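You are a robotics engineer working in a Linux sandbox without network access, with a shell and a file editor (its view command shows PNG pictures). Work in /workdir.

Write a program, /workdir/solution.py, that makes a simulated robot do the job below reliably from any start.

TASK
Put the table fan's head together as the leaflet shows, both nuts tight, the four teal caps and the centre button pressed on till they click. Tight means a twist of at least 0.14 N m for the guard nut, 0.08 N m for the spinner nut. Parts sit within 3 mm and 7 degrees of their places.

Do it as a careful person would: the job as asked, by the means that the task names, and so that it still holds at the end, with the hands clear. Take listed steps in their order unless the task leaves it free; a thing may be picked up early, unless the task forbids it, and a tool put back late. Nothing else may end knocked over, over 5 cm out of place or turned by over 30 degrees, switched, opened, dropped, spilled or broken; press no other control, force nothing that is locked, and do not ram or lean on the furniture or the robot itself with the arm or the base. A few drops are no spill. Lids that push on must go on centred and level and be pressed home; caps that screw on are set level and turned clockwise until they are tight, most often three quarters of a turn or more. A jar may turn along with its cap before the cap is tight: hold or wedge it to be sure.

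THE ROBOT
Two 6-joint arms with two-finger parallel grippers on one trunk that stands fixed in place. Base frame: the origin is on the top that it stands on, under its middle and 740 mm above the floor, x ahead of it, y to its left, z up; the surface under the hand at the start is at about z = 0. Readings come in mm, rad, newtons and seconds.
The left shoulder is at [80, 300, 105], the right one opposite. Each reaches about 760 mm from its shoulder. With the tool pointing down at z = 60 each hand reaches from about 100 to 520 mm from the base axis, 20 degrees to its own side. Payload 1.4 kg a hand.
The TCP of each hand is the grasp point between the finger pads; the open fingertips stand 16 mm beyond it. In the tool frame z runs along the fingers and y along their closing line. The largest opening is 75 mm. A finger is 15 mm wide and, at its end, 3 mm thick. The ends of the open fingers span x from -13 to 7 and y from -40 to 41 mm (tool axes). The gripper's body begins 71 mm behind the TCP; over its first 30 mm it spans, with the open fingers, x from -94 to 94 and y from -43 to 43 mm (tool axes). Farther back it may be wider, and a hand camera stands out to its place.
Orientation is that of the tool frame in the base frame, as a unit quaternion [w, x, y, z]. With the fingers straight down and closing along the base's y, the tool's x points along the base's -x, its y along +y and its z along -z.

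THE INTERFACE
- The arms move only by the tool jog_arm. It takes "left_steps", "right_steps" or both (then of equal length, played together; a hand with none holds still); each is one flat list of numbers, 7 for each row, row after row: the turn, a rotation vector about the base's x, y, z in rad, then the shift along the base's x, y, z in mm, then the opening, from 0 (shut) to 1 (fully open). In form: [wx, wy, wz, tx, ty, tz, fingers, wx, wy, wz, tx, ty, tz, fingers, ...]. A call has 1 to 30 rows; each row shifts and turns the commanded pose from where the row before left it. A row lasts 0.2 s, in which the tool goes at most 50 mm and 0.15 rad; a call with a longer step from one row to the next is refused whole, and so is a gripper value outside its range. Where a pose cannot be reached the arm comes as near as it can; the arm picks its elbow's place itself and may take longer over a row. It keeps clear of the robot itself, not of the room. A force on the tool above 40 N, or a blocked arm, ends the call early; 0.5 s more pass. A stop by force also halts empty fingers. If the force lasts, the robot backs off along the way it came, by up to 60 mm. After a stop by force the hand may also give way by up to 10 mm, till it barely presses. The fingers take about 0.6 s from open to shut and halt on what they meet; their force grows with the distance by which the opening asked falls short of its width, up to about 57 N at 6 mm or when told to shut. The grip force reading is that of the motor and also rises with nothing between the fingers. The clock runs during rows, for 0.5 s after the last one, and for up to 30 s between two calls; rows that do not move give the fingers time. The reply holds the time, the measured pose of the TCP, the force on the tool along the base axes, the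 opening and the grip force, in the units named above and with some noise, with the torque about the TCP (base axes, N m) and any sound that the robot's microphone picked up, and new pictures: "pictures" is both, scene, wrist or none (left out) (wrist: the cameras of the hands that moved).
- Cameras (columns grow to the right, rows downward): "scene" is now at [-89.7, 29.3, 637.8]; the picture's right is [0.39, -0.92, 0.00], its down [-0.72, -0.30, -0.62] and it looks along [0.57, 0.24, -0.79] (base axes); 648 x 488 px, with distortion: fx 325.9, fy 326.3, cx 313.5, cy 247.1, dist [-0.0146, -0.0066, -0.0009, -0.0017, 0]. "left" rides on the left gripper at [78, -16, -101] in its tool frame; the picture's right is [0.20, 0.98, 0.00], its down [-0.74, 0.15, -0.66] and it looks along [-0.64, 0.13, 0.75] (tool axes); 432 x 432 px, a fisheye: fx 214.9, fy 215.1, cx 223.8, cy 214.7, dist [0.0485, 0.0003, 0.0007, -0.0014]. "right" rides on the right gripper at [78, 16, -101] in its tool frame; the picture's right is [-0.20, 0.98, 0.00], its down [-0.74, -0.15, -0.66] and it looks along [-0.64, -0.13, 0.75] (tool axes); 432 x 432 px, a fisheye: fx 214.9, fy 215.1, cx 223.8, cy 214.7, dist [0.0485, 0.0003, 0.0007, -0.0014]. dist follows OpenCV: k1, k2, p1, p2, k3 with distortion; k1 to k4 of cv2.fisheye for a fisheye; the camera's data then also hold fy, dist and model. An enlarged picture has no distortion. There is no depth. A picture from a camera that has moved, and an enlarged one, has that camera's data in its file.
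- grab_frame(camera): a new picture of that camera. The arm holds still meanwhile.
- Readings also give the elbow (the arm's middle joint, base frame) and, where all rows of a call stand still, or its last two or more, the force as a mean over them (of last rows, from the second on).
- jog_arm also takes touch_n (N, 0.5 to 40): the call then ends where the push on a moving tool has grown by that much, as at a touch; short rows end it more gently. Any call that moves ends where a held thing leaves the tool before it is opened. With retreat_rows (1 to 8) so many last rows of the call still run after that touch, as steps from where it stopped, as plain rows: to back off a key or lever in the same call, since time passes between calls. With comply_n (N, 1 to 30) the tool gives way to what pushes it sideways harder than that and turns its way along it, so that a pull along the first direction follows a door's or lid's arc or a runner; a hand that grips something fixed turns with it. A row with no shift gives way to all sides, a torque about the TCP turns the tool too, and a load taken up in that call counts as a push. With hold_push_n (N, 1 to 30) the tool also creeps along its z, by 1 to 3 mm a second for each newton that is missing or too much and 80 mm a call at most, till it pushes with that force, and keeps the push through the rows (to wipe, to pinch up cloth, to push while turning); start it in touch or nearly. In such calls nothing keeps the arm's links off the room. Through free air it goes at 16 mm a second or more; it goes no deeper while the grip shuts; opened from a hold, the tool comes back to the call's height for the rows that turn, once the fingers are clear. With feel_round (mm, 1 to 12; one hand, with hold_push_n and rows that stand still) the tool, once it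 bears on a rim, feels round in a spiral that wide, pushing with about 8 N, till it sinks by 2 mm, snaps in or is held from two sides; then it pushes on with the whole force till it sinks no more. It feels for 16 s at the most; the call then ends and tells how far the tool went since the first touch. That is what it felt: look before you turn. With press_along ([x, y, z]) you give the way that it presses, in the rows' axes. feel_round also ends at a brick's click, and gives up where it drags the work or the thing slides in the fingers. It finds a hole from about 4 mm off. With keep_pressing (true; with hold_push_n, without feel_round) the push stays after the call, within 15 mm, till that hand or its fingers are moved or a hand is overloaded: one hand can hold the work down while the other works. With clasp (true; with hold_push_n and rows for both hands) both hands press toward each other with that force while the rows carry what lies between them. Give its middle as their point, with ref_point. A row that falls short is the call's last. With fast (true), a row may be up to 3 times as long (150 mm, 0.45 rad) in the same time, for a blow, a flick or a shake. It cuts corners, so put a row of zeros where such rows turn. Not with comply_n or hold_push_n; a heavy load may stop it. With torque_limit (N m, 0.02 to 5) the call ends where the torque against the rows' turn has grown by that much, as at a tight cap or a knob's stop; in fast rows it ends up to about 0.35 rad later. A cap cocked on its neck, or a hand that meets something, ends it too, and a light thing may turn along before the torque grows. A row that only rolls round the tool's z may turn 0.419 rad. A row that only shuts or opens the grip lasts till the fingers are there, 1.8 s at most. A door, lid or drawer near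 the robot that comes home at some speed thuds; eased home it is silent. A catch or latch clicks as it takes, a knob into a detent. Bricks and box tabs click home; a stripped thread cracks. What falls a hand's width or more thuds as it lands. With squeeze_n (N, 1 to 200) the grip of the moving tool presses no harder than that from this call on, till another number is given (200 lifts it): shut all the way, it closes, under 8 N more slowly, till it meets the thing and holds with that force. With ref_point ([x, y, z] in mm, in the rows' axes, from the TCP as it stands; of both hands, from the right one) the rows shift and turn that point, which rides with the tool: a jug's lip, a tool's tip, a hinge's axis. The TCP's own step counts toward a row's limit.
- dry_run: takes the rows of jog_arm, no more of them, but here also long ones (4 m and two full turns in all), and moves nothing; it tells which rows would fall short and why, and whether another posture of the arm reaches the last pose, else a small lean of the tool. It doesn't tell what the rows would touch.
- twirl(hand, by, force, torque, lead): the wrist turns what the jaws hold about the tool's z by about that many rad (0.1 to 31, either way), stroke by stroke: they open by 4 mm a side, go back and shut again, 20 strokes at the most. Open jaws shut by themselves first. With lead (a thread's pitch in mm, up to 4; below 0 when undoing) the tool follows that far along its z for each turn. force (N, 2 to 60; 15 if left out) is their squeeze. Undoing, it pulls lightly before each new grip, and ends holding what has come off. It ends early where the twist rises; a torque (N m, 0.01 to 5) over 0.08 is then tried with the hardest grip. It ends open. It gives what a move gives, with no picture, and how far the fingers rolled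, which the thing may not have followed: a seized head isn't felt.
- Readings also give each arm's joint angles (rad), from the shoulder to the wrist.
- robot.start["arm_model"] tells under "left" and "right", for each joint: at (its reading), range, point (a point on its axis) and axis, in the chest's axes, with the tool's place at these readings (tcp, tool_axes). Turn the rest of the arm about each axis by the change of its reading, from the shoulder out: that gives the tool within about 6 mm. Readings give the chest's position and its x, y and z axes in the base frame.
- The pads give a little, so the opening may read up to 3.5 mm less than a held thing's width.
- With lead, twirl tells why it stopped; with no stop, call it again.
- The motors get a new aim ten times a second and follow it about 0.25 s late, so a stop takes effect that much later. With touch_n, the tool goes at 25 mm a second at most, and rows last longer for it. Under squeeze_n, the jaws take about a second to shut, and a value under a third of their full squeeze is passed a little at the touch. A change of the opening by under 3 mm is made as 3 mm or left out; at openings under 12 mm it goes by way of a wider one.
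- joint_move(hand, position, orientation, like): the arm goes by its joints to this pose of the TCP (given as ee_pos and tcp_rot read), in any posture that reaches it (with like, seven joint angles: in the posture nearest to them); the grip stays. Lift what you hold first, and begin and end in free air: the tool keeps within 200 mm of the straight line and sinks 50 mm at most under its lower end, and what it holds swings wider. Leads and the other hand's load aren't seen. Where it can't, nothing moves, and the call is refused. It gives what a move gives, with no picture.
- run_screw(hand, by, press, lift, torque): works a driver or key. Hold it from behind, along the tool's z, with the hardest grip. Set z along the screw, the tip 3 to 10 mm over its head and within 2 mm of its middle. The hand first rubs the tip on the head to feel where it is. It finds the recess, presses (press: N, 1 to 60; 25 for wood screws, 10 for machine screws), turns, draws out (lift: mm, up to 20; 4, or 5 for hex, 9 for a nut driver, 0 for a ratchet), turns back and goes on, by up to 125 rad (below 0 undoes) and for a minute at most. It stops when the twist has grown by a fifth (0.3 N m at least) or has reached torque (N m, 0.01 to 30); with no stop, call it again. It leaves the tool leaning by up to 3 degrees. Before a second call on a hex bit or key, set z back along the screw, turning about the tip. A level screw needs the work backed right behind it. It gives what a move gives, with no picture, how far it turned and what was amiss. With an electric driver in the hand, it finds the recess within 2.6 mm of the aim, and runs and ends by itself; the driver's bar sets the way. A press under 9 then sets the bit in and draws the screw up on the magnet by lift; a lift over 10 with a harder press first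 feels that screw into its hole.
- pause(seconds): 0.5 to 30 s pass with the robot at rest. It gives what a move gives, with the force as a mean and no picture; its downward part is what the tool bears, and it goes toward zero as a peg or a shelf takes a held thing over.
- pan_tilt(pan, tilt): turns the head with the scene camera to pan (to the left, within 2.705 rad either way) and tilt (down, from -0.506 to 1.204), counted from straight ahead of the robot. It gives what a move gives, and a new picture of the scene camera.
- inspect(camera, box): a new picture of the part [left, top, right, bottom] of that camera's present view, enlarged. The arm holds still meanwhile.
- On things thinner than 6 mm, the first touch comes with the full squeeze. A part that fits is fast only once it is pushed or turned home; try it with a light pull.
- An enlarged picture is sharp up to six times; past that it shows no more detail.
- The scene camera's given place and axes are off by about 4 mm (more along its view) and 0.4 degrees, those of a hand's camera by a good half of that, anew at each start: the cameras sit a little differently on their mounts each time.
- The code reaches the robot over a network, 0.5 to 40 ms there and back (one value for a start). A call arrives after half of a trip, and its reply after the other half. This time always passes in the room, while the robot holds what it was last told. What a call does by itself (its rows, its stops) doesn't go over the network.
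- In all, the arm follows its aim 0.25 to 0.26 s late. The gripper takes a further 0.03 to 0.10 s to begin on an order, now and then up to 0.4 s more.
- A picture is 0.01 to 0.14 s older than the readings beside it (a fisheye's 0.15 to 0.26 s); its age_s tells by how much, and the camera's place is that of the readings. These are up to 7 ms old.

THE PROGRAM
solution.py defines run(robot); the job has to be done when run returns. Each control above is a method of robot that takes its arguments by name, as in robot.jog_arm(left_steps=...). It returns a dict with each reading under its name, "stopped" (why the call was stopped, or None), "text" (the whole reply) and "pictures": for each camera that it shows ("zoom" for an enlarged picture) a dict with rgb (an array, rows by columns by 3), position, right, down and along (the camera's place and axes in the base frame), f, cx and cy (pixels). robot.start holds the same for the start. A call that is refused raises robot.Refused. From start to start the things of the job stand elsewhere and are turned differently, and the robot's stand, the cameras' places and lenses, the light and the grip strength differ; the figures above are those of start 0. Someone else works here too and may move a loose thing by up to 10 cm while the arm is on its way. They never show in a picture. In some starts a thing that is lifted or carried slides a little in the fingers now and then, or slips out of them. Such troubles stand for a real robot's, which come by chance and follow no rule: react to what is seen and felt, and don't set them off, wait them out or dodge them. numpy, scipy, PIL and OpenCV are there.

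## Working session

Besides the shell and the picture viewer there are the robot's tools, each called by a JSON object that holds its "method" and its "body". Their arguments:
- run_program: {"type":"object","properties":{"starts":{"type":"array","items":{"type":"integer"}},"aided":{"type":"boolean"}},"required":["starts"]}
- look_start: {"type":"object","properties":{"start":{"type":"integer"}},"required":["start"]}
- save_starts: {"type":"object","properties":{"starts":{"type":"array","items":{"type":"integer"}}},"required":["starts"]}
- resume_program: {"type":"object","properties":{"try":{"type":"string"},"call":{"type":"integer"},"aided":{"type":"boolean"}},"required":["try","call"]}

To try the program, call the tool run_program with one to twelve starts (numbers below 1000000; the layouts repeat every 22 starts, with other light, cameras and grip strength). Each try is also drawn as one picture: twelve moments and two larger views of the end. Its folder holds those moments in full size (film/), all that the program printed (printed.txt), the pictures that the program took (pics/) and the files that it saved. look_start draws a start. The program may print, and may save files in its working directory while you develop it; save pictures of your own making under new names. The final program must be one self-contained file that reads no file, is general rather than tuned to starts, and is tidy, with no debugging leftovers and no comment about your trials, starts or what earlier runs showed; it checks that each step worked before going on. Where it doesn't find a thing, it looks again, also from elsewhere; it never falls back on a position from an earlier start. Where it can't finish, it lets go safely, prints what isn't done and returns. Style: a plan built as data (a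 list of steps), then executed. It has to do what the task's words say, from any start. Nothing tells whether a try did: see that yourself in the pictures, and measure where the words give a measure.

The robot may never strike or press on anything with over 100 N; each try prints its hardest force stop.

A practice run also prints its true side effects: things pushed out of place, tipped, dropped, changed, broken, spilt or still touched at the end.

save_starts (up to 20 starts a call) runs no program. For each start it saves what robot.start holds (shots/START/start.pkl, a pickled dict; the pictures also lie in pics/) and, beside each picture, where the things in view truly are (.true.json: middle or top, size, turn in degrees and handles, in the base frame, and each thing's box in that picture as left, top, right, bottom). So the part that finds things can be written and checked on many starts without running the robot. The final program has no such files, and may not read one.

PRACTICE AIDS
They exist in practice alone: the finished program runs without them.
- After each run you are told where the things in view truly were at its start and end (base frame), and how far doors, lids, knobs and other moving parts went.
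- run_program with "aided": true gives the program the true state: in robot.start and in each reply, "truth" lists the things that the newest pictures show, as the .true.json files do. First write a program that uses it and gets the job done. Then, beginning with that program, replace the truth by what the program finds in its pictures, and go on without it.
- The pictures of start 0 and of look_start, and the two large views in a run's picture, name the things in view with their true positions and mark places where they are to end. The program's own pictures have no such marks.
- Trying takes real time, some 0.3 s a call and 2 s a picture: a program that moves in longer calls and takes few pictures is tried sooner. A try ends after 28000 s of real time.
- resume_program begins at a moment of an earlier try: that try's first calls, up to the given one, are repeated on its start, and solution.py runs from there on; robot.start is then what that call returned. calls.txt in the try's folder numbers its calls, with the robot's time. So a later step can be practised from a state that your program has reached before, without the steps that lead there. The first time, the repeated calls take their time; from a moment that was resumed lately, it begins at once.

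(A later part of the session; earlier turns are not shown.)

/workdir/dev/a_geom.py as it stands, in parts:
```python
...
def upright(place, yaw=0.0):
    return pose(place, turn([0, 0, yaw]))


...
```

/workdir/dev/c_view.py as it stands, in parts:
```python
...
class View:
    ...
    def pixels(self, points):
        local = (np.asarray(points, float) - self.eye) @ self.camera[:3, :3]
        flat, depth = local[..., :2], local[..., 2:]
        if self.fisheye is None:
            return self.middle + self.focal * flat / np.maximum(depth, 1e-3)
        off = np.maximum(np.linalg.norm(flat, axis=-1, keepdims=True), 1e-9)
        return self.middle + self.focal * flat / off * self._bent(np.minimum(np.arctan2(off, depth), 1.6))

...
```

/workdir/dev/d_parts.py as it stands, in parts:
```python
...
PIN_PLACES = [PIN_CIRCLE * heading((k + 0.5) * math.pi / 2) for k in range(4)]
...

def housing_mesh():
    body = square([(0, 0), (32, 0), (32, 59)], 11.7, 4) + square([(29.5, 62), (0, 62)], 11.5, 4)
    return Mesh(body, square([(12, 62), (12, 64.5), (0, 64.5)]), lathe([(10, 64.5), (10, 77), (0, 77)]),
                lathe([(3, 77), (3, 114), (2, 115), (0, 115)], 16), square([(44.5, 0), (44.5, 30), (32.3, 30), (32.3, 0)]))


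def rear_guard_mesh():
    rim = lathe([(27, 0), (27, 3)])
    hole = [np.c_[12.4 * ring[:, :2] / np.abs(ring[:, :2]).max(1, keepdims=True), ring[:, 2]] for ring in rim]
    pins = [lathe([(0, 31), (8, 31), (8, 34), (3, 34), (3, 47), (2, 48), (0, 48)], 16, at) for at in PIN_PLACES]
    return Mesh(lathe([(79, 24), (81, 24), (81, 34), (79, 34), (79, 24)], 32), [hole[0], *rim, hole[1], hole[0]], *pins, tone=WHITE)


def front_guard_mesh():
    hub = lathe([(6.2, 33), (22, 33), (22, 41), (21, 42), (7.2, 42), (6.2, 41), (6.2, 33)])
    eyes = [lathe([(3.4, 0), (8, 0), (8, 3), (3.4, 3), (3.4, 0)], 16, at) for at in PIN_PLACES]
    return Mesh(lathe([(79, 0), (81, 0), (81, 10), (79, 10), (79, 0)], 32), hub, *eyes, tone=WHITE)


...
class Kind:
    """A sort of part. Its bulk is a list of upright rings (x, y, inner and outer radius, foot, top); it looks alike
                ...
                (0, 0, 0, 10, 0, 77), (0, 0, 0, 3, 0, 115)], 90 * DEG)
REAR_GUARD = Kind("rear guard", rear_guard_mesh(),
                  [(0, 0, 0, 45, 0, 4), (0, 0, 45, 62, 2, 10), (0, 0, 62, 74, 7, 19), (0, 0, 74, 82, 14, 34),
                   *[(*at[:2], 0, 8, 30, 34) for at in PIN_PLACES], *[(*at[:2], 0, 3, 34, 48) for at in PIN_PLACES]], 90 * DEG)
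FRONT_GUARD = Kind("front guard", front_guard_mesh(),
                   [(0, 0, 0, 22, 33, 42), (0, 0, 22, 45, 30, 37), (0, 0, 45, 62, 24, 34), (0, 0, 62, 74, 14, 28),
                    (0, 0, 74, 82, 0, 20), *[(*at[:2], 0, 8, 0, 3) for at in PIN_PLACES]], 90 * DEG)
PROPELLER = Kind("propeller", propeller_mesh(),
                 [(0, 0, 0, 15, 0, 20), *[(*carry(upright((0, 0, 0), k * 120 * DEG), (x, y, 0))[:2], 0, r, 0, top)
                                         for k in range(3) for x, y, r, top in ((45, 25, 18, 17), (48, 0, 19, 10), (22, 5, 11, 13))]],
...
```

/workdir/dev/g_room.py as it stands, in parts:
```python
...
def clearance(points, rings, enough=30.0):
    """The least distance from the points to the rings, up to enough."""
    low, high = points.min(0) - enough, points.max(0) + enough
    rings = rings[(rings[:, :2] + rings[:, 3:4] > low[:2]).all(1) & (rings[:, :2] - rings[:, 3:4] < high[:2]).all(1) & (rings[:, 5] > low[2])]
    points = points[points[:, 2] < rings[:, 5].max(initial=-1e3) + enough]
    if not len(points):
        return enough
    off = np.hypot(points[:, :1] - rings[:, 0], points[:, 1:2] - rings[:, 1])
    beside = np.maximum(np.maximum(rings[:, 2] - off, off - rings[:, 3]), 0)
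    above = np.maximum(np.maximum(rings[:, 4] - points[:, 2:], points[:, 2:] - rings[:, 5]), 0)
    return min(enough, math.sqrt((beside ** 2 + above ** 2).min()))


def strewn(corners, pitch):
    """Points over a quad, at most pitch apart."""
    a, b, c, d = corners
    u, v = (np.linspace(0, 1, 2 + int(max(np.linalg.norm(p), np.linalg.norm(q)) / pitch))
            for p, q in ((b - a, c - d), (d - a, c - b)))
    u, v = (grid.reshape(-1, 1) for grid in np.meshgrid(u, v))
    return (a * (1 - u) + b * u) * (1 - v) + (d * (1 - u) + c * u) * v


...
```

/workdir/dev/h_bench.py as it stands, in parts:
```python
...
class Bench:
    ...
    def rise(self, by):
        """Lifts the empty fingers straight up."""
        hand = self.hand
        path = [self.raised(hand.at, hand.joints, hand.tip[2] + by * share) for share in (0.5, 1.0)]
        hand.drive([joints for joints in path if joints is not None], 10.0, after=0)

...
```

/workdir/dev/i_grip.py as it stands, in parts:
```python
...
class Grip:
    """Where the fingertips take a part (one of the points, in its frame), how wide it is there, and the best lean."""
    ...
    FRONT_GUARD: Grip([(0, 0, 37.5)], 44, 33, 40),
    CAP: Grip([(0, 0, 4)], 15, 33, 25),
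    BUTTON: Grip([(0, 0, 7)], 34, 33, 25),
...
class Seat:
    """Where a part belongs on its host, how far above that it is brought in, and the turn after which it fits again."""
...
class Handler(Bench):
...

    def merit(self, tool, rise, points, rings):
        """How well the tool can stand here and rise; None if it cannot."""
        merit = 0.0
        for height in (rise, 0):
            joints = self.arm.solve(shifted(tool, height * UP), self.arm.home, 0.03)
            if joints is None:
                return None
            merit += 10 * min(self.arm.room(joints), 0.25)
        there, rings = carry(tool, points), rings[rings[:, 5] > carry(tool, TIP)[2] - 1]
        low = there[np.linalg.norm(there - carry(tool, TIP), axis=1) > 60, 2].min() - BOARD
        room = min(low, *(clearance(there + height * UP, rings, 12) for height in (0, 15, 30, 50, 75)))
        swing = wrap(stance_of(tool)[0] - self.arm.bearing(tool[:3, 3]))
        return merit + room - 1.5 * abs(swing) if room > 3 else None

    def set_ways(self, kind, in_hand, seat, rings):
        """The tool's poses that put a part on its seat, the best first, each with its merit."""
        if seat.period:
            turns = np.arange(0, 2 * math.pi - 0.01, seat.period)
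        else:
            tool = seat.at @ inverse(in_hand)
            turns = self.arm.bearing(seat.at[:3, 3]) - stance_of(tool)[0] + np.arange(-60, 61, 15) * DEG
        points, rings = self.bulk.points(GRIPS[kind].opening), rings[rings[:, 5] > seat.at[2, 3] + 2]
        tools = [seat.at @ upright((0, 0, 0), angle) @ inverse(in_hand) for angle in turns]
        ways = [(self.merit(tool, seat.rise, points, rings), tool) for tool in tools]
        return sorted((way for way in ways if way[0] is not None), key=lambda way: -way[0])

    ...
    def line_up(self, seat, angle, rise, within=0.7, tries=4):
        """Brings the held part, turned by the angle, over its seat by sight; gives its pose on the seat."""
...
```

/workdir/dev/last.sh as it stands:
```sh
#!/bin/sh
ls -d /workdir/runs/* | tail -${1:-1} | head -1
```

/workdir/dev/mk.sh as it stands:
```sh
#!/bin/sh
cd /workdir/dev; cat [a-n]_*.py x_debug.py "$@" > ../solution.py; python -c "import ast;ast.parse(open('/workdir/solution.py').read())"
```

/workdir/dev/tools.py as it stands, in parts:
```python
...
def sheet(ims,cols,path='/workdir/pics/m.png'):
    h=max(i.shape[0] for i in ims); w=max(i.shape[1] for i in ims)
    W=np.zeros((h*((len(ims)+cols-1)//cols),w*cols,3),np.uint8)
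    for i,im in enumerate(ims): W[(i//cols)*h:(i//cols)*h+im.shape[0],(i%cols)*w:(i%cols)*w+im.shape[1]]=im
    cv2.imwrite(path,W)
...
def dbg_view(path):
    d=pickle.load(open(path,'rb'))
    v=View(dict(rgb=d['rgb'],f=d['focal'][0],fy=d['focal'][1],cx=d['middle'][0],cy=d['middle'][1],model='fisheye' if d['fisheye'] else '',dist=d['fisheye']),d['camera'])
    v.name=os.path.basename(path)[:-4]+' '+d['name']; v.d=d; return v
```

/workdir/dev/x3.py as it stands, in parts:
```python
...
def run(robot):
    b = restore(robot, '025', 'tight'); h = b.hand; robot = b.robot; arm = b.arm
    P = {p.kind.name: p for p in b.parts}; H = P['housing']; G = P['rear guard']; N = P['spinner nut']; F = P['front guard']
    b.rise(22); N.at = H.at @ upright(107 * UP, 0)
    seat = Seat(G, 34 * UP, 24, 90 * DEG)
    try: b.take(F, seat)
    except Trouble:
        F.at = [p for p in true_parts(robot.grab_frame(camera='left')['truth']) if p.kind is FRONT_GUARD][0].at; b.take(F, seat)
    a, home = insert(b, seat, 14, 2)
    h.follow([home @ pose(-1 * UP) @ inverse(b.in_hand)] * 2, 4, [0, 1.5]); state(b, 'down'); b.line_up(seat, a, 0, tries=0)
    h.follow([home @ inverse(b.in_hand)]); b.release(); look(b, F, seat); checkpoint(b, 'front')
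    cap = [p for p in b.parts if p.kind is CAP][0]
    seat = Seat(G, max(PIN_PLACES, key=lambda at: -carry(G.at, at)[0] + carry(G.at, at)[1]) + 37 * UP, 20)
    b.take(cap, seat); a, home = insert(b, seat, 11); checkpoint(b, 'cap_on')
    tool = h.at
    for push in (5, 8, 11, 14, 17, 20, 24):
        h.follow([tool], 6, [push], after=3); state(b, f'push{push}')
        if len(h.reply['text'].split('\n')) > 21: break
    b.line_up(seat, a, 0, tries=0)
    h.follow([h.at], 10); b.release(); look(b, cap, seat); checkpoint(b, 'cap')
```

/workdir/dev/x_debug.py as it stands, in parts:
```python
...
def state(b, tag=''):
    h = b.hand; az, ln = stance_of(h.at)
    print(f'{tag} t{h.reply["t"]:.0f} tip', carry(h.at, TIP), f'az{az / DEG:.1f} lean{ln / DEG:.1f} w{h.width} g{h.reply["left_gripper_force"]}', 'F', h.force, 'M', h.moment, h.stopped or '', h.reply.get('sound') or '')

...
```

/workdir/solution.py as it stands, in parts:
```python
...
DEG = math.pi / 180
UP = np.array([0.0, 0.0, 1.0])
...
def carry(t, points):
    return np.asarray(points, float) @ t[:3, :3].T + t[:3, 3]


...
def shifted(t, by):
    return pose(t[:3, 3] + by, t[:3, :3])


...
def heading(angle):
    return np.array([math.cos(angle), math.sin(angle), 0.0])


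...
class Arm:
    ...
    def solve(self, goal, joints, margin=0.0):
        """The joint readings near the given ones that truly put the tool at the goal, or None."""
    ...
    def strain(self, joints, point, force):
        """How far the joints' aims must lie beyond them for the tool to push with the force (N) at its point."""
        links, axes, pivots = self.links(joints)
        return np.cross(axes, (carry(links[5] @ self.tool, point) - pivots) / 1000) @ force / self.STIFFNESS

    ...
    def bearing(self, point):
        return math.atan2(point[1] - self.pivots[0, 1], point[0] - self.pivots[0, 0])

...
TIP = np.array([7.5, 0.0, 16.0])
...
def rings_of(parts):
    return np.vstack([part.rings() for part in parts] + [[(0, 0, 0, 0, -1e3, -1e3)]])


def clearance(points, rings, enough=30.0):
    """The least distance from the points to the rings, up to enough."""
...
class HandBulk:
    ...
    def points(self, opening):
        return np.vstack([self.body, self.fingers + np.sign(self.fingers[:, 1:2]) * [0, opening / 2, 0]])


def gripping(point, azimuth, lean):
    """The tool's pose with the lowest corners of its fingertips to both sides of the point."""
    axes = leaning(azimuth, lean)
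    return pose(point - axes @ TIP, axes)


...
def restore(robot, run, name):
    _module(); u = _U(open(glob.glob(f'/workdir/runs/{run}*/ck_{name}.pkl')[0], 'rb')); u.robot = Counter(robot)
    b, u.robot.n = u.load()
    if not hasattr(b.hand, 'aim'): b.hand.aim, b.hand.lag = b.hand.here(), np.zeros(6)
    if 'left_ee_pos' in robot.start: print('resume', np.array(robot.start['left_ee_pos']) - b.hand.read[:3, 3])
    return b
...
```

{"method": "resume_program", "body": {"try": "025_start0", "call": 752, "aided": true}}

```text
start 0: the program crashed; ended at 985 s after 38 calls; force stops 0; side effects: none; picture: runs/028_start0/film.png
truly, at the start (base frame, mm): rear guard middle [775.0, 83.0, 35.0], turned -180.0 degrees; shaft spacer middle [535.0, 260.0, 24.0], turned -180.0 degrees; fan propeller middle [642.0, 231.0, 21.0], turned 180.0 degrees; front guard middle [221.0, 73.0, 32.0], turned 77.0 degrees; guard nut middle [490.0, 205.0, 17.0], turned 180.0 degrees; spinner nut middle [357.0, 158.0, 20.0], turned -179.0 degrees; guard cap middle [386.0, 199.0, 18.0], turned -38.0 degrees; guard cap middle [357.0, 261.0, 18.0], turned -67.0 degrees; guard cap middle [420.0, 123.0, 18.0], turned 45.0 degrees; guard cap middle [345.0, 224.0, 18.0], turned 142.0 degrees; centre button middle [228.0, 245.0, 18.0], turned 93.0 degrees; fan job board middle [510.0, 145.0, 21.0], turned 180.0 degrees; fan head leaflet middle [500.0, -171.0, 133.0], turned 177.0 degrees; fan housing middle [510.0, 100.0, 69.0], turned 180.0 degrees
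truly, at the end (base frame, mm): rear guard middle [510.0, 100.0, 97.0], turned 178.0 degrees; fan propeller middle [509.0, 104.0, 108.0], turned 163.0 degrees; front guard middle [510.0, 100.0, 128.0], turned 88.0 degrees; guard nut middle [510.0, 100.0, 82.0], turned 99.0 degrees; spinner nut middle [510.0, 100.0, 127.0], turned -177.0 degrees; guard cap middle [386.0, 199.0, 18.0], turned -38.0 degrees; guard cap middle [357.0, 261.0, 18.0], turned -67.0 degrees; guard cap middle [420.0, 123.0, 18.0], turned 45.0 degrees; guard cap middle [345.0, 224.0, 18.0], turned 142.0 degrees; centre button middle [228.0, 245.0, 18.0], turned 93.0 degrees; fan housing middle [510.0, 100.0, 69.0], turned 179.0 degrees; fan job board middle [510.0, 145.0, 21.0], turned 180.0 degrees; fan head leaflet middle [500.0, -171.0, 133.0], turned 177.0 degrees
resume [0.20 -0.30 -0.10]
take front guard merit 33.5 [-54.64 33.00]
 seen 0.11 [-5.71 8.28 -1.50 0.02 -0.09 -0.66]
take front guard merit 33.8 [-45.51 33.00]
 seen 0.68 [0.18 -1.83 2.11 -0.36 0.08 0.18]
 seen 0.69 [0.09 0.17 -0.10 -0.28 0.18 0.08]
 down t966 tip [222.38 133.80 49.89] az-45.5 lean33.0 w57.7 g0.0 F [-0.20 0.20 -0.10] M [-0.05 -0.02 0.01]  
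 shut t967 tip [222.37 133.66 49.91] az-45.5 lean33.0 w43.1 g38.5 F [0.31 -0.14 0.14] M [0.06 0.04 0.03]  
 lifted t969 tip [220.84 135.75 58.81] az-45.7 lean32.0 w43.1 g39.0 F [0.60 0.20 -1.40] M [0.01 -0.07 0.03]  
 held 0.72 [0.05 0.22 0.28 -0.27 0.13 0.02]
 held 0.62 [0.00 0.12 0.03 0.20 -0.01 0.11]
 host 0.65 [1.29 0.43 0.46 -0.13 0.08 -1.64]
 miss [1.57 -1.55 2.31 -0.61 -0.51 -1.79]
 held 0.65 [-0.13 0.03 -0.23 -0.00 0.34 0.04]
 host 0.64 [1.20 0.45 0.68 -0.03 0.13 -1.78]
 miss [0.15 -0.35 0.54 0.14 -0.46 -0.07]
checkpoint front_hover 779
entry t979 tip [510.33 100.43 150.03] az-32.7 lean32.6 w43.1 g38.9 F [0.80 -0.20 -0.70] M [0.00 -0.05 -0.02]  
 rise 5.538202642619694
 held 0.62 [0.19 0.01 0.06 0.05 -0.29 0.08]
 host 0.64 [0.53 0.19 0.25 0.25 0.28 -1.56]
 miss [0.57 -0.58 -6.03 0.10 -0.19 0.02]
down t981 tip [510.87 100.43 144.15] az-32.8 lean32.9 w43.1 g38.4 F [-2.70 0.50 -0.80] M [0.02 -0.07 0.02]  
 held 0.56 [-0.38 0.09 -0.01 0.18 0.50 -0.10]
 host 0.60 [0.58 0.16 0.15 0.15 0.17 -1.72]
 miss [0.14 -0.66 -0.24 -0.22 -0.42 0.04]
 open t983 tip [511.39 100.48 146.21] az-32.9 lean33.7 w58.0 g0.2 F [-1.05 0.13 -0.86] M [0.01 0.02 0.00]  
 host 0.53 [1.03 0.23 0.53 0.07 0.21 -1.72]
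front guard 0.55 [-0.18 0.32 0.35 -0.25 -0.04 -90.16]
checkpoint front 790
Traceback (most recent call last):
  File "solution.py", line 1226, in run
    b.take(cap, seat); a, home = insert(b, seat, 11); checkpoint(b, 'cap_on')
    ~~~~~~^^^^^^^^^^^
  File "solution.py", line 1078, in take
    raise Trouble(f"no way to take the {part.kind.name}")
<run_path>.Trouble: no way to take the cap
spent {'jog_arm': (15, 31), 'dry_run': (5, 2), 'pause': (3, 2), 'inspect': (14, 10), 'grab_frame': (1, 1)} 50 cpu 5
```

```bash
cd /workdir; cat $(sh dev/last.sh)/printed.txt | head -40 | cut -c1-170
```

```text
resume [0.20 -0.30 -0.10]
take front guard merit 33.5 [-54.64 33.00]
 seen 0.11 [-5.71 8.28 -1.50 0.02 -0.09 -0.66]
take front guard merit 33.8 [-45.51 33.00]
 seen 0.68 [0.18 -1.83 2.11 -0.36 0.08 0.18]
 seen 0.69 [0.09 0.17 -0.10 -0.28 0.18 0.08]
 down t966 tip [222.38 133.80 49.89] az-45.5 lean33.0 w57.7 g0.0 F [-0.20 0.20 -0.10] M [-0.05 -0.02 0.01]  
 shut t967 tip [222.37 133.66 49.91] az-45.5 lean33.0 w43.1 g38.5 F [0.31 -0.14 0.14] M [0.06 0.04 0.03]  
 lifted t969 tip [220.84 135.75 58.81] az-45.7 lean32.0 w43.1 g39.0 F [0.60 0.20 -1.40] M [0.01 -0.07 0.03]  
 held 0.72 [0.05 0.22 0.28 -0.27 0.13 0.02]
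 held 0.62 [0.00 0.12 0.03 0.20 -0.01 0.11]
 host 0.65 [1.29 0.43 0.46 -0.13 0.08 -1.64]
 miss [1.57 -1.55 2.31 -0.61 -0.51 -1.79]
 held 0.65 [-0.13 0.03 -0.23 -0.00 0.34 0.04]
 host 0.64 [1.20 0.45 0.68 -0.03 0.13 -1.78]
 miss [0.15 -0.35 0.54 0.14 -0.46 -0.07]
checkpoint front_hover 779
entry t979 tip [510.33 100.43 150.03] az-32.7 lean32.6 w43.1 g38.9 F [0.80 -0.20 -0.70] M [0.00 -0.05 -0.02]  
 rise 5.538202642619694
 held 0.62 [0.19 0.01 0.06 0.05 -0.29 0.08]
 host 0.64 [0.53 0.19 0.25 0.25 0.28 -1.56]
 miss [0.57 -0.58 -6.03 0.10 -0.19 0.02]
down t981 tip [510.87 100.43 144.15] az-32.8 lean32.9 w43.1 g38.4 F [-2.70 0.50 -0.80] M [0.02 -0.07 0.02]  
 held 0.56 [-0.38 0.09 -0.01 0.18 0.50 -0.10]
 host 0.60 [0.58 0.16 0.15 0.15 0.17 -1.72]
 miss [0.14 -0.66 -0.24 -0.22 -0.42 0.04]
 open t983 tip [511.39 100.48 146.21] az-32.9 lean33.7 w58.0 g0.2 F [-1.05 0.13 -0.86] M [0.01 0.02 0.00]  
 host 0.53 [1.03 0.23 0.53 0.07 0.21 -1.72]
front guard 0.55 [-0.18 0.32 0.35 -0.25 -0.04 -90.16]
checkpoint front 790
Traceback (most recent call last):
  File "solution.py", line 1226, in run
    b.take(cap, seat); a, home = insert(b, seat, 11); checkpoint(b, 'cap_on')
    ~~~~~~^^^^^^^^^^^
  File "solution.py", line 1078, in take
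    raise Trouble(f"no way to take the {part.kind.name}")
```

```bash
cd /workdir/dev; python - <<'E'
s=open('d_parts.py').read()
s=s.replace("(0, 0, 74, 82, 0, 20), *[","(0, 0, 74, 78, 8, 21), (0, 0, 78, 81, 0, 15), *[")
open('d_parts.py','w').write(s)
E
sh mk.sh x3.py; cat > /tmp/a.py <<'E'
exec(open('/workdir/solution.py').read())
class R: 
    start={}; Refused=Exception
b=restore(R(),'028','front'); arm=b.arm
P = {p.kind.name: p for p in b.parts}; H = P['housing']; G = P['rear guard']; F = P['front guard']
rings=rings_of([G,F]); rings=rings[rings[:,5]>112]; rings=rings[rings[:,3]>4]
for pin in carry(G.at,PIN_PLACES):
  print(pin)
  for lean in (25,30,35,40,45):
    out=[]
    for sw in range(-75,76,15):
        az=arm.bearing(pin)+sw*DEG
        tool=gripping(np.r_[pin[:2],116]-2*heading(az),az,lean*DEG)
        j=arm.solve(tool,arm.home,0.03); j2=arm.solve(shifted(tool,20*UP),arm.home,0.03)
        if j is None or j2 is None: out.append('     -     '); continue
        pts=carry(tool,b.bulk.points(23)); nb=len(b.bulk.body)
        st=arm.strain(j,TIP,-UP); mx=min(((arm.limits[:,1]-j)/np.maximum(st,1e-9)).min(),((j-arm.limits[:,0])/np.maximum(-st,1e-9)).min())
        out.append(f"{clearance(pts[:nb],rings):3.0f}/{clearance(pts[nb:],rings):2.0f}/{mx:3.0f}N")
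    print(lean,*out)
E
python /tmp/a.py
```

```text
[445.47 35.83 73.00]
25      -           -       30/ 0/ 63N  30/ 0/ 72N  30/ 0/ 75N  30/ 0/ 77N  30/ 0/ 76N  30/ 0/ 73N  30/ 0/ 64N      -           -     
30      -       30/ 0/ 53N  30/ 0/ 68N  30/ 0/ 73N  30/ 0/ 75N  30/ 0/ 75N  30/ 0/ 75N  30/ 0/ 74N  30/ 0/ 70N  30/ 0/ 53N      -     
35      -       28/ 0/ 63N  30/ 0/ 72N  30/ 0/ 74N  30/ 0/ 74N  30/ 0/ 74N  30/ 0/ 75N  30/ 0/ 75N  30/ 0/ 74N  30/ 1/ 64N      -     
40      -       20/ 0/ 71N  26/ 0/ 75N  30/ 0/ 75N  30/ 0/ 74N  30/ 0/ 74N  30/ 0/ 75N  30/ 0/ 76N  30/ 0/ 77N  30/ 1/ 73N      -     
45      -       15/ 0/ 79N  22/ 0/ 79N  26/ 0/ 76N  29/ 0/ 74N  30/ 0/ 74N  30/ 0/ 75N  30/ 0/ 78N  30/ 0/ 81N  30/ 2/ 82N      -     
[574.17 35.47 73.00]
25      -           -           -           -           -           -           -           -           -           -           -     
30      -           -           -           -           -           -           -           -           -           -           -     
35      -           -           -           -           -           -           -           -           -           -           -     
40      -           -           -           -        5/ 0/ 51N   8/ 0/ 53N  14/ 0/ 51N      -           -           -           -     
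45      -           -           -        0/ 0/ 56N   0/ 0/ 60N   0/ 0/ 61N   4/ 0/ 60N  20/ 0/ 56N      -           -           -     
[574.53 164.17 73.00]
25      -           -           -           -           -           -           -           -           -           -           -     
30      -           -           -           -       30/ 0/ 49N  30/ 0/ 52N  30/ 0/ 49N      -           -           -           -     
35      -           -           -       30/ 0/ 55N  30/ 0/ 60N  30/ 0/ 61N  20/ 0/ 60N  16/ 0/ 55N      -           -           -     
40      -           -       30/ 0/ 54N  30/ 0/ 63N  30/ 0/ 65N  26/ 0/ 66N  13/ 0/ 66N   8/ 0/ 63N   5/ 0/ 54N      -           -     
45      -           -       30/ 0/ 63N  30/ 0/ 68N  27/ 0/ 68N  23/ 0/ 69N   3/ 0/ 69N   0/ 0/ 69N   0/ 0/ 64N      -           -     
[445.83 164.53 73.00]
25  30/ 0/108N  30/ 0/ 99N  30/ 0/ 96N  30/ 1/ 95N  30/ 0/ 94N  30/ 0/ 95N  30/ 0/ 96N  30/ 0/ 97N  30/ 0/101N  30/ 0/107N      -     
30  30/ 0/115N  30/ 0/ 94N  30/ 0/ 89N  30/ 2/ 86N  30/ 0/ 85N  30/ 0/ 85N  30/ 0/ 86N  30/ 0/ 88N  30/ 0/ 92N  30/ 0/100N  30/ 0/138N
35  30/ 0/138N  30/ 0/ 94N  30/ 1/ 86N  30/ 3/ 82N  30/ 1/ 80N  30/ 0/ 80N  30/ 0/ 81N  30/ 0/ 84N  30/ 0/ 89N  30/ 0/ 99N  30/ 0/167N
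40  30/ 0/194N  30/ 0/ 97N  30/ 1/ 86N  30/ 3/ 81N  30/ 2/ 78N  30/ 1/ 77N  30/ 0/ 79N  30/ 0/ 82N  30/ 0/ 89N  30/ 0/102N  30/ 0/253N
45  30/ 0/248N  30/ 0/102N  30/ 2/ 87N  30/ 4/ 80N  30/ 3/ 77N  30/ 2/ 76N  30/ 0/ 78N  30/ 0/ 82N  30/ 0/ 90N  30/ 0/108N  28/ 0/235N
spent {} 1 cpu 1
```

```bash
cd /workdir/dev; cat > /tmp/a.py <<'E'
exec(open('/workdir/dev/tools.py').read())
ims=[]
for n in ('002','012','013'):
    v=dbg_view(f'/workdir/runs/028_start0/dbg/{n}.pkl'); print(v.name)
    im=cv2.resize(np.clip(v.rgb[...,::-1]*1.2,0,255).astype(np.uint8),None,fx=2,fy=2,interpolation=cv2.INTER_CUBIC)
    if 'front' in v.name:
        at=v.d['ats'][0]
        for k in range(24):
            t=np.linspace(0,math.pi/2,14); r=22+58*np.cos(t); z=10+26*np.sin(t); a=k*15*DEG
            for u in (v.pixels(carry(at,np.c_[r*math.cos(a),r*math.sin(a),z]))+.5)*2-.5: cv2.circle(im,tuple(np.rint(u).astype(int)),2,(0,0,255),-1)
        ims.append(im)
sheet(ims,2)
E
python /tmp/a.py
```

```text
002 front guard
012 rear guard
013 front guard
```

View /workdir/pics/m.png

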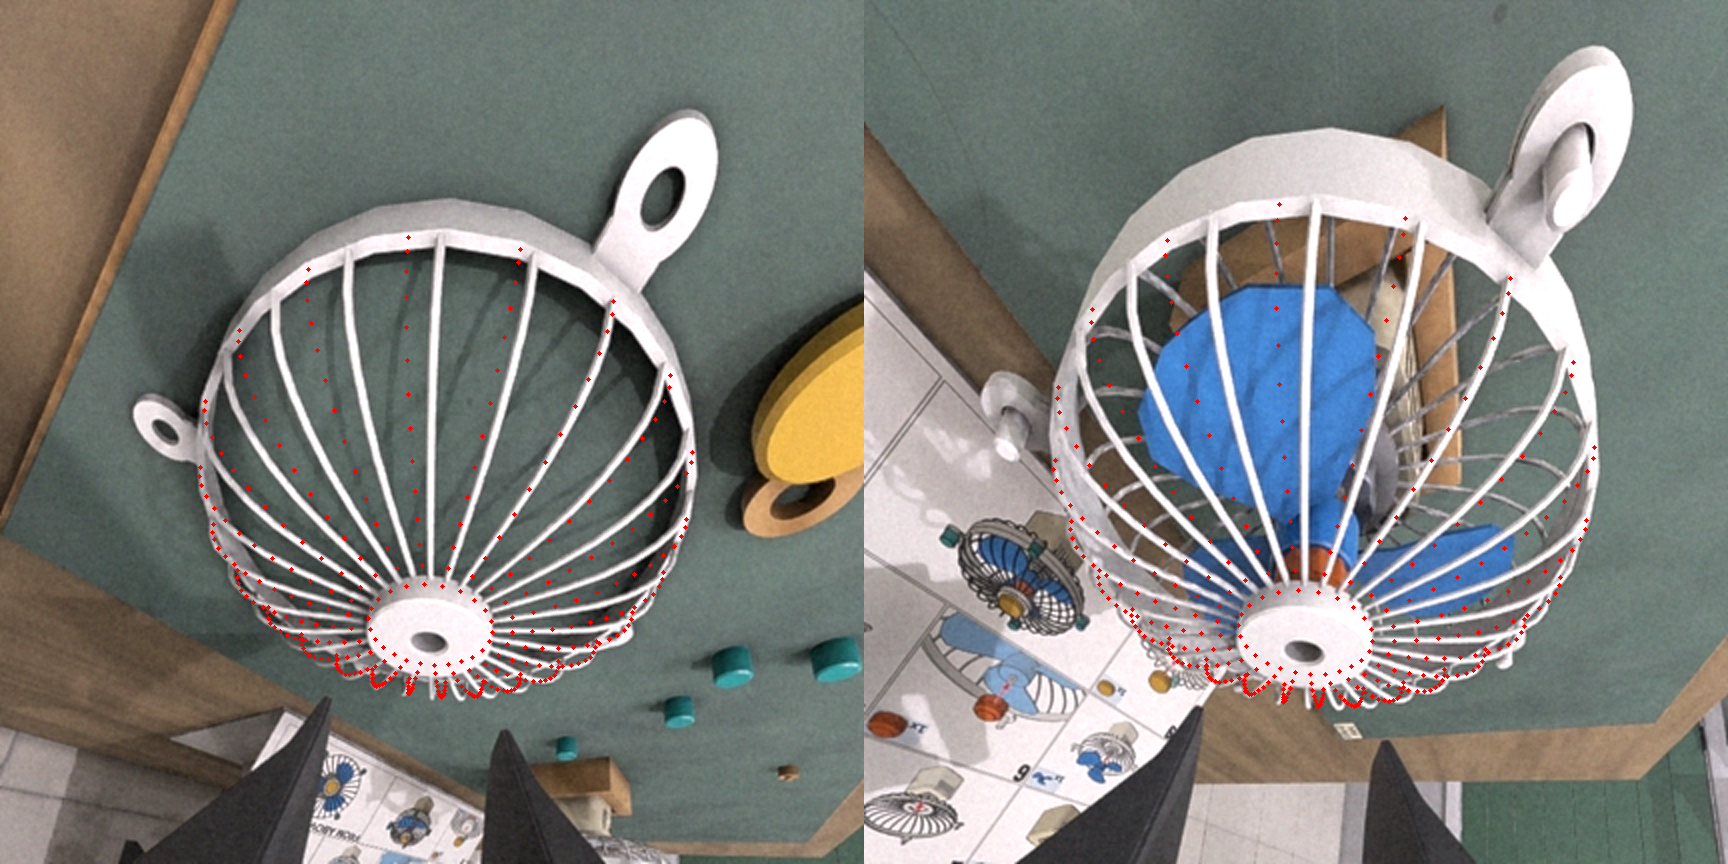

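```bash
cd /workdir/dev; python - <<'E'
s=open('d_parts.py').read()
a=s.index('REAR_GUARD = Kind'); e=s.index('PROPELLER = Kind')
s=s[:a]+'''REAR_GUARD = Kind("rear guard", rear_guard_mesh(),
                  [(0, 0, 0, 27, 0, 3), *[(0, 0, inner, outer, 23 - dome(inner, 27, 22), 25 - dome(outer, 27, 22)) for inner, outer in BANDS],
                   (0, 0, 79, 81, 24, 34), *[(*at[:2], 0, 8, 30, 34) for at in PIN_PLACES],
                   *[(*at[:2], 0, 3, 34, 48) for at in PIN_PLACES]], 90 * DEG)
FRONT_GUARD = Kind("front guard", front_guard_mesh(),
                   [(0, 0, 0, 22, 33, 42), *[(0, 0, inner, outer, 9 + dome(outer, 22, 26), 11 + dome(inner, 22, 26)) for inner, outer in BANDS],
                    (0, 0, 79, 81, 0, 10), *[(*at[:2], 0, 8, 0, 3) for at in PIN_PLACES]], 90 * DEG)
'''+s[e:]
s=s.replace('''def housing_mesh():''','''BANDS = list(zip((22, 40, 52, 60, 66, 71, 75, 78), (40, 52, 60, 66, 71, 75, 78, 80)))


def dome(radius, hub, depth):
    """How far a guard's wires lie off its rim."""
    return depth * math.sqrt(1 - (max(radius - hub, 0) / (80 - hub)) ** 2)


def housing_mesh():''').replace("11.1)])\n\n\nBANDS","11.1)])\nBANDS")
open('d_parts.py','w').write(s)
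E
sh mk.sh x3.py; sed -i 's/116\]-2\*heading/117.5]-1.5*heading/; s/points(23)/points(22)/; s/for lean in (25,30,35,40,45)/for lean in (25,32,38,44)/' /tmp/a.py; python /tmp/a.py
```

```text
002 front guard
012 rear guard
013 front guard
```

```bash
cd /workdir/dev; cat > /tmp/b.py <<'E'
exec(open('/workdir/solution.py').read())
class R: 
    start={}; Refused=Exception
b=restore(R(),'028','front'); arm=b.arm
P = {p.kind.name: p for p in b.parts}; H = P['housing']; G = P['rear guard']; F = P['front guard']
rings=rings_of([G,F]); rings=rings[rings[:,5]>112]; rings=rings[rings[:,3]>4]
for pin in carry(G.at,PIN_PLACES):
  print(pin)
  for lean in (25,32,38,44):
    out=[]
    for sw in range(-75,76,15):
        az=arm.bearing(pin)+sw*DEG
        tool=gripping(np.r_[pin[:2],117.5]-1.5*heading(az),az,lean*DEG)
        j=arm.solve(tool,arm.home,0.03); j2=arm.solve(shifted(tool,20*UP),arm.home,0.03)
        if j is None or j2 is None: out.append('   -  '); continue
        pts=carry(tool,b.bulk.points(22)); nb=len(b.bulk.body)
        out.append(f"{clearance(pts[:nb],rings):3.0f}/{clearance(pts[nb:],rings):2.0f}")
    print(lean,*out)
E
python /tmp/b.py
```

```text
[445.47 35.83 73.00]
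25    -      -    30/ 0  30/ 0  30/ 0  30/ 0  30/ 0  30/ 0  30/ 0    -      -  
32    -    30/ 0  30/ 0  30/ 0  30/ 0  30/ 0  30/ 0  30/ 0  30/ 0  30/ 0    -  
38    -    25/ 0  30/ 0  30/ 0  30/ 0  30/ 0  30/ 0  30/ 0  30/ 0  30/ 0    -  
44    -    17/ 0  25/ 0  29/ 0  30/ 0  30/ 0  30/ 0  30/ 0  30/ 0  30/ 1    -  
[574.17 35.47 73.00]
25    -      -      -      -      -      -      -      -      -      -      -  
32    -      -      -      -      -      -      -      -      -      -      -  
38    -      -      -      -      -    12/ 0    -      -      -      -      -  
44    -      -      -     0/ 0   0/ 1   1/ 0   9/ 0  23/ 0    -      -      -  
[574.53 164.17 73.00]
25    -      -      -      -      -      -      -      -      -      -      -  
32    -      -      -    30/ 0  30/ 0  30/ 0  28/ 0  25/ 0    -      -      -  
38    -      -    30/ 0  30/ 0  30/ 0  30/ 0  18/ 0  12/ 0  11/ 1    -      -  
44    -      -    30/ 0  30/ 0  29/ 0  23/ 0   7/ 0   1/ 0   0/ 0    -      -  
[445.83 164.53 73.00]
25    -    30/ 0  30/ 0  30/ 1  30/ 0  30/ 0  30/ 0  30/ 0  30/ 0  30/ 0    -  
32  30/ 0  30/ 0  30/ 0  30/ 2  30/ 1  30/ 0  30/ 0  30/ 0  30/ 0  30/ 0  30/ 0
38  30/ 0  30/ 0  30/ 0  30/ 3  30/ 2  30/ 0  30/ 0  30/ 0  30/ 0  30/ 0  30/ 0
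44  30/ 0  30/ 0  30/ 1  30/ 4  30/ 3  30/ 1  30/ 0  30/ 0  30/ 0  30/ 0  30/ 0
spent {} 0 cpu 1
```

```bash
cd /workdir/dev; python - <<'E'
s=open('d_parts.py').read()
s=s.replace("*[(0, 0, inner, outer, 9 + dome(outer, 22, 26), 11 + dome(inner, 22, 26)) for inner, outer in BANDS],\n                    (0, 0, 79, 81, 0, 10),","*[(0, 0, 0, outer, 0, 11 + dome((inner + outer) / 2, 22, 26)) for inner, outer in BANDS],\n                    (0, 0, 0, 81, 0, 10),")
open('d_parts.py','w').write(s)
s=open('g_room.py').read()
a=s.index("    beside = np.maximum(np.maximum(rings[:, 2]"); e=s.index("def strewn")
s=s[:a]+'''    beside = np.maximum(np.where(rings[:, 2] > 0, rings[:, 2], -1e3) - off, off - rings[:, 3])
    above = np.maximum(rings[:, 4] - points[:, 2:], points[:, 2:] - rings[:, 5])
    return min(enough, np.where((beside > 0) & (above > 0), np.hypot(beside, above), np.maximum(beside, above)).min())


'''+s[e:]
s=s.replace('"""The least distance from the points to the rings, up to enough."""','"""The least distance from the points to the rings, up to enough; it is below 0 inside them."""')
open('g_room.py','w').write(s)
s=open('i_grip.py').read()
s=s.replace("CAP: Grip([(0, 0, 4)], 15, 33, 25)","CAP: Grip([(0, 0, 6)], 15, 33, 25, 11)")
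s=s.replace("def merit(self, tool, rise, points, rings):","def merit(self, tool, rise, points, rings, least=3.0):").replace("if room > 3 else None","if room > least else None")
s=s.replace("(self.merit(tool, seat.rise, points, rings), tool)","(self.merit(tool, seat.rise, points, rings, -2.0), tool)")
open('i_grip.py','w').write(s)
s=open('x3.py').read()
a=s.index("    b.rise(22);"); e=s.index("    cap = [p")
s=s[:a]+"    G.at = G.at @ upright((0, 0, 0), -1.7 * DEG); F.at = G.at @ upright(34 * UP, 0)\n"+s[e:]
s=s.replace("restore(robot, '025', 'tight')","restore(robot, '028', 'front')").replace("+ 37 * UP, 20)","+ 37 * UP, 20)")
open('x3.py','w').write(s)
E
sh mk.sh x3.py; sed -i 's/117.5\]-1.5\*/119]-0*/; s/points(22)/points(26)/' /tmp/b.py; python /tmp/b.py
```

```text
[445.47 35.83 73.00]
25    -      -    30/-2  30/-3  30/-3  30/-4  30/-4  30/-3  30/-3    -      -  
32    -    30/ 1  30/-2  30/-3  30/-3  30/-3  30/-3  30/-3  30/-2  30/-0    -  
38    -    27/-0  30/-2  30/-3  30/-3  30/-3  30/-3  30/-2  30/-1  30/ 0    -  
44    -    18/-1  26/-2  30/-3  30/-3  30/-3  30/-3  30/-1  30/ 0  30/ 1    -  
[574.17 35.47 73.00]
25    -      -      -      -      -      -      -      -      -      -      -  
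32    -      -      -      -      -      -      -      -      -      -      -  
38    -      -      -      -      -    14/ 3    -      -      -      -      -  
44    -      -      -     1/ 2   1/ 4   3/ 1  10/-1  24/-2    -      -      -  
[574.53 164.17 73.00]
25    -      -      -      -      -      -      -      -      -      -      -  
32    -      -      -    30/-3  30/-3  30/-3  30/-1    -      -      -      -  
38    -      -    30/-3  30/-3  30/-4  30/-3  20/-1  14/ 0  12/ 3    -      -  
44    -      -    30/-3  30/-3  30/-4  24/-3   9/-2   1/-1   1/ 1    -      -  
[445.83 164.53 73.00]
25    -    30/-3  30/-2  30/ 1  30/ 0  30/-2  30/-3  30/-3  30/-3  30/-3    -  
32  30/-3  30/-2  30/-0  30/ 3  30/ 1  30/-2  30/-2  30/-3  30/-3  30/-3  30/-3
38  30/-2  30/-1  30/ 0  30/ 4  30/ 2  30/-1  30/-2  30/-2  30/-3  30/-3  30/-4
44  30/-1  30/ 0  30/ 1  30/ 5  30/ 3  30/ 0  30/-1  30/-2  30/-3  30/-3  30/-4
spent {} 0 cpu 1
```

{"method": "resume_program", "body": {"try": "028_start0", "call": 790, "aided": true}}

```text
start 0: the program ran to its end; ended at 1017 s after 43 calls; force stops 0; side effects: none; picture: runs/029_start0/film.png
truly, at the start (base frame, mm): rear guard middle [775.0, 83.0, 35.0], turned -180.0 degrees; shaft spacer middle [535.0, 260.0, 24.0], turned -180.0 degrees; fan propeller middle [642.0, 231.0, 21.0], turned 180.0 degrees; front guard middle [221.0, 73.0, 32.0], turned 77.0 degrees; guard nut middle [490.0, 205.0, 17.0], turned 180.0 degrees; spinner nut middle [357.0, 158.0, 20.0], turned -179.0 degrees; guard cap middle [386.0, 199.0, 18.0], turned -38.0 degrees; guard cap middle [357.0, 261.0, 18.0], turned -67.0 degrees; guard cap middle [420.0, 123.0, 18.0], turned 45.0 degrees; guard cap middle [345.0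, 224.0, 18.0], turned 142.0 degrees; centre button middle [228.0, 245.0, 18.0], turned 93.0 degrees; fan job board middle [510.0, 145.0, 21.0], turned 180.0 degrees; fan head leaflet middle [500.0, -171.0, 133.0], turned 177.0 degrees; fan housing middle [510.0, 100.0, 69.0], turned 180.0 degrees
truly, at the end (base frame, mm): rear guard middle [510.0, 100.0, 97.0], turned 178.0 degrees; shaft spacer middle [510.0, 100.0, 93.0], turned 162.0 degrees; fan propeller middle [508.0, 104.0, 108.0], turned 163.0 degrees; front guard middle [510.0, 100.0, 128.0], turned 88.0 degrees; guard nut middle [510.0, 100.0, 82.0], turned 99.0 degrees; spinner nut middle [510.0, 100.0, 127.0], turned -177.0 degrees; guard cap middle [448.0, 166.0, 118.0], turned -69.0 degrees; guard cap middle [357.0, 261.0, 18.0], turned -67.0 degrees; guard cap middle [420.0, 123.0, 18.0], turned 45.0 degrees; guard cap middle [345.0, 224.0, 18.0], turned 142.0 degrees; centre button middle [228.0, 245.0, 18.0], turned 93.0 degrees; fan housing middle [510.0, 100.0, 69.0], turned 179.0 degrees; fan job board middle [510.0, 145.0, 21.0], turned 180.0 degrees; fan head leaflet middle [500.0, -171.0, 133.0], turned 177.0 degrees
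resume [-0.20 0.20 0.20]
take cap merit 22.8 [-17.20 33.00]
 seen 0.97 [0.19 0.88 1.65 0.02 -0.11 0.08]
 seen 0.97 [0.21 0.22 -0.05 0.05 -0.14 -0.45]
 down t993 tip [385.91 200.47 18.27] az-17.2 lean32.8 w26.3 g0.1 F [1.40 -0.80 0.50] M [0.03 0.06 0.04]  
 shut t994 tip [385.31 200.76 17.18] az-17.4 lean32.8 w14.0 g21.2 F [-0.24 -0.15 0.07] M [0.00 0.00 -0.01]  
 lifted t996 tip [382.76 202.62 27.88] az-17.2 lean32.5 w14.0 g21.6 F [-0.20 0.20 -0.60] M [-0.06 -0.03 0.01]  
 held 0.90 [0.12 0.62 1.20 0.23 -0.16 0.05]
 held 0.82 [-0.01 0.06 0.01 0.08 -0.06 0.28]
 host 0.64 [0.54 0.04 1.24 0.06 -0.07 -0.16]
 miss [-0.39 -0.73 -1.86 0.13 0.32 0.00]
 held 0.87 [0.01 -0.01 -0.00 -0.00 -0.02 -0.03]
 host 0.70 [0.00 -0.65 1.44 0.13 -0.01 -0.17]
 miss [-0.28 -0.83 0.07 0.05 -0.20 -0.00]
 held 0.86 [0.00 0.01 0.00 0.02 0.00 0.14]
 host 0.65 [-0.51 -1.58 1.63 0.10 -0.12 -0.23]
 miss [-0.73 -1.08 -0.71 -0.11 0.00 -0.00]
 held 0.85 [-0.02 0.01 0.01 -0.01 -0.03 0.30]
 host 0.64 [-0.61 -1.47 1.61 0.20 -0.09 -0.24]
 miss [-0.02 0.18 0.80 0.20 -0.03 0.00]
checkpoint cap_hover 822
entry t1011 tip [446.34 167.09 122.37] az-48.7 lean32.6 w14.0 g21.3 F [3.00 0.10 0.20] M [-0.02 -0.12 0.06]  
 rise 7.259391735915983
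 held 0.80 [0.00 -0.08 -0.02 -0.17 0.11 0.24]
 host 0.62 [-0.36 -0.38 0.67 0.03 0.10 -0.25]
 miss [0.43 -0.17 -8.18 -0.18 0.18 0.00]
checkpoint cap_on 825
push5 t1013 tip [445.91 166.02 115.41] az-48.7 lean32.0 w14.0 g21.8 F [1.74 -0.49 2.96] M [-0.03 -0.01 -0.03]  
 held 0.79 [-0.12 0.02 0.03 -0.13 0.21 0.09]
 host 0.65 [-0.98 -1.23 0.31 0.14 0.16 -0.20]
 miss [0.38 -0.10 -1.40 -0.19 -0.54 -0.00]
 open t1016 tip [446.13 164.92 116.10] az-48.5 lean32.4 w26.0 g0.1 F [-0.41 -0.20 -0.50] M [0.01 -0.03 -0.02]  
 host 0.57 [-0.52 -1.94 1.17 0.15 0.00 -0.15]
cap 0.88 [-0.10 -0.28 1.34 -0.21 0.01 113.25]
checkpoint cap 833
spent {'dry_run': (3, 1), 'jog_arm': (21, 30), 'pause': (2, 1), 'inspect': (17, 10)} 79 cpu 3
```

```bash
cd /workdir; cat $(sh dev/last.sh)/printed.txt | head -14 | cut -c1-170
```

```text
resume [-0.20 0.20 0.20]
take cap merit 22.8 [-17.20 33.00]
 seen 0.97 [0.19 0.88 1.65 0.02 -0.11 0.08]
 seen 0.97 [0.21 0.22 -0.05 0.05 -0.14 -0.45]
 down t993 tip [385.91 200.47 18.27] az-17.2 lean32.8 w26.3 g0.1 F [1.40 -0.80 0.50] M [0.03 0.06 0.04]  
 shut t994 tip [385.31 200.76 17.18] az-17.4 lean32.8 w14.0 g21.2 F [-0.24 -0.15 0.07] M [0.00 0.00 -0.01]  
 lifted t996 tip [382.76 202.62 27.88] az-17.2 lean32.5 w14.0 g21.6 F [-0.20 0.20 -0.60] M [-0.06 -0.03 0.01]  
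 held 0.90 [0.12 0.62 1.20 0.23 -0.16 0.05]
 held 0.82 [-0.01 0.06 0.01 0.08 -0.06 0.28]
 host 0.64 [0.54 0.04 1.24 0.06 -0.07 -0.16]
 miss [-0.39 -0.73 -1.86 0.13 0.32 0.00]
 held 0.87 [0.01 -0.01 -0.00 -0.00 -0.02 -0.03]
 host 0.70 [0.00 -0.65 1.44 0.13 -0.01 -0.17]
 miss [-0.28 -0.83 0.07 0.05 -0.20 -0.00]
```

```bash
cd /workdir/dev; python - <<'E'
s=open('x3.py').read()
a=s.index("    G.at = G.at @"); e=s.index("    tool = h.at\n")
s=s[:a]+"""    cap = b.held; a = 0
    seat = Seat(G, max(PIN_PLACES, key=lambda at: -carry(G.at, at)[0] + carry(G.at, at)[1]) + 37 * UP, 20)
"""+s[e:]
s=s.replace("restore(robot, '028', 'front')","restore(robot, '029', 'cap_on')").replace("    tool = h.at\n","    tool = shifted(h.at, -7 * UP)\n").replace("len(h.reply['text'].split('\\n')) > 21","push == 24").replace("(5, 8, 11, 14, 17, 20, 24)","(5, 8, 11, 14, 17, 20, 24)").replace("state(b, f'push{push}')","state(b, f'push{push}'); b.line_up(seat, a, 0, tries=0)")
open('x3.py','w').write(s)
E
sh mk.sh x3.py
```

```text
(no output)
```

{"method": "resume_program", "body": {"try": "029_start0", "call": 825, "aided": true}}

```text
start 0: the program ran to its end; ended at 1032 s after 28 calls; force stops 0; side effects: none; picture: runs/030_start0/film.png
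truly, at the start (base frame, mm): rear guard middle [775.0, 83.0, 35.0], turned -180.0 degrees; shaft spacer middle [535.0, 260.0, 24.0], turned -180.0 degrees; fan propeller middle [642.0, 231.0, 21.0], turned 180.0 degrees; front guard middle [221.0, 73.0, 32.0], turned 77.0 degrees; guard nut middle [490.0, 205.0, 17.0], turned 180.0 degrees; spinner nut middle [357.0, 158.0, 20.0], turned -179.0 degrees; guard cap middle [386.0, 199.0, 18.0], turned -38.0 degrees; guard cap middle [357.0, 261.0, 18.0], turned -67.0 degrees; guard cap middle [420.0, 123.0, 18.0], turned 45.0 degrees; guard cap middle [345.0, 224.0, 18.0], turned 142.0 degrees; centre button middle [228.0, 245.0, 18.0], turned 93.0 degrees; fan job board middle [510.0, 145.0, 21.0], turned 180.0 degrees; fan head leaflet middle [500.0, -171.0, 133.0], turned 177.0 degrees; fan housing middle [510.0, 100.0, 69.0], turned 180.0 degrees
truly, at the end (base frame, mm): rear guard middle [511.0, 100.0, 97.0], turned 179.0 degrees; shaft spacer middle [511.0, 99.0, 93.0], turned 163.0 degrees; fan propeller middle [509.0, 104.0, 108.0], turned 165.0 degrees; front guard middle [511.0, 99.0, 128.0], turned 89.0 degrees; guard nut middle [511.0, 99.0, 82.0], turned 100.0 degrees; spinner nut middle [511.0, 99.0, 127.0], turned -175.0 degrees; guard cap middle [447.0, 165.0, 117.0], turned -68.0 degrees; guard cap middle [357.0, 261.0, 18.0], turned -67.0 degrees; guard cap middle [420.0, 123.0, 18.0], turned 45.0 degrees; guard cap middle [345.0, 224.0, 18.0], turned 142.0 degrees; centre button middle [228.0, 245.0, 18.0], turned 93.0 degrees; fan housing middle [511.0, 99.0, 69.0], turned 180.0 degrees; fan job board middle [510.0, 145.0, 21.0], turned 180.0 degrees; fan head leaflet middle [500.0, -171.0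, 133.0], turned 177.0 degrees
resume [-0.30 -1.00 -0.10]
push5 t1013 tip [445.91 166.39 115.04] az-48.5 lean32.4 w14.0 g21.7 F [0.58 0.13 6.79] M [-0.01 0.01 -0.02]  
 held 0.81 [-0.15 0.05 0.06 -0.13 0.13 0.04]
 host 0.65 [-0.92 -0.67 0.16 0.07 0.13 -0.09]
 miss [0.30 -0.01 -1.34 -0.15 -0.02 0.00]
push8 t1015 tip [443.77 166.74 113.42] az-48.5 lean32.2 w14.0 g21.5 F [-0.42 0.39 7.54] M [-0.01 -0.06 0.03]  
 held 0.82 [0.20 -0.25 -0.18 0.00 -0.01 0.13]
 host 0.39 [-2.36 -0.75 -0.26 -0.32 -0.70 -0.15]
 miss [0.35 0.11 -1.29 -0.74 -1.03 -0.00]
push11 t1017 tip [442.76 167.33 112.39] az-48.4 lean31.9 w14.0 g22.1 F [-0.11 0.36 10.23] M [-0.05 -0.08 0.05]  
 held 0.80 [0.01 0.00 -0.00 0.02 0.01 -0.03]
 host 0.37 [-2.85 0.11 -0.84 -0.47 -0.90 0.16]
 miss [0.39 0.13 -1.23 -0.92 -1.62 -0.00]
   >> ['heard: snap']
push14 t1019 tip [440.73 167.36 109.98] az-48.5 lean31.8 w14.0 g21.5 F [0.12 0.65 13.45] M [-0.07 -0.07 0.03]  
 held 0.79 [0.13 -0.08 0.07 -0.42 -0.59 -0.17]
 miss [5.90 -0.06 3.48 -0.11 -0.22 0.00]
push17 t1021 tip [439.88 168.42 108.75] az-48.4 lean31.1 w14.0 g21.8 F [-0.04 0.78 16.81] M [-0.11 -0.08 0.01]  
 held 0.78 [0.25 0.05 0.14 -0.15 -1.23 0.28]
 miss [6.54 -1.18 4.59 -0.22 0.34 0.00]
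push20 t1023 tip [438.30 169.80 106.13] az-48.5 lean30.3 w14.0 g21.6 F [-0.50 0.85 19.24] M [-0.08 -0.12 0.00]  
 held 0.73 [-0.77 0.56 1.45 -1.42 -1.19 0.19]
 miss [8.94 -3.14 5.78 0.89 0.65 0.00]
push24 t1026 tip [436.09 170.36 99.89] az-48.4 lean29.6 w14.0 g21.4 F [0.75 0.91 21.59] M [-0.10 -0.12 -0.02]  
 held 0.72 [0.09 -0.14 0.41 -0.74 -0.28 0.03]
 host 0.40 [0.40 -0.97 3.34 0.36 0.21 0.56]
 miss [10.97 -5.39 15.59 1.78 0.33 -0.00]
 held 0.72 [-0.39 0.12 0.20 -0.34 0.41 0.08]
 host 0.42 [0.80 -1.24 3.02 0.44 0.22 0.82]
 miss [11.48 -6.12 15.18 2.20 -0.07 -0.01]
 open t1030 tip [440.16 166.52 109.44] az-48.5 lean31.4 w26.0 g0.0 F [-0.12 0.24 0.74] M [-0.03 -0.05 0.01]  
 host 0.59 [0.02 -1.64 1.09 0.29 0.15 0.89]
cap 0.23 [-3.57 1.96 -3.10 -3.06 0.06 113.07]
checkpoint cap 853
spent {'jog_arm': (10, 51), 'inspect': (18, 15)} 94 cpu 2
```

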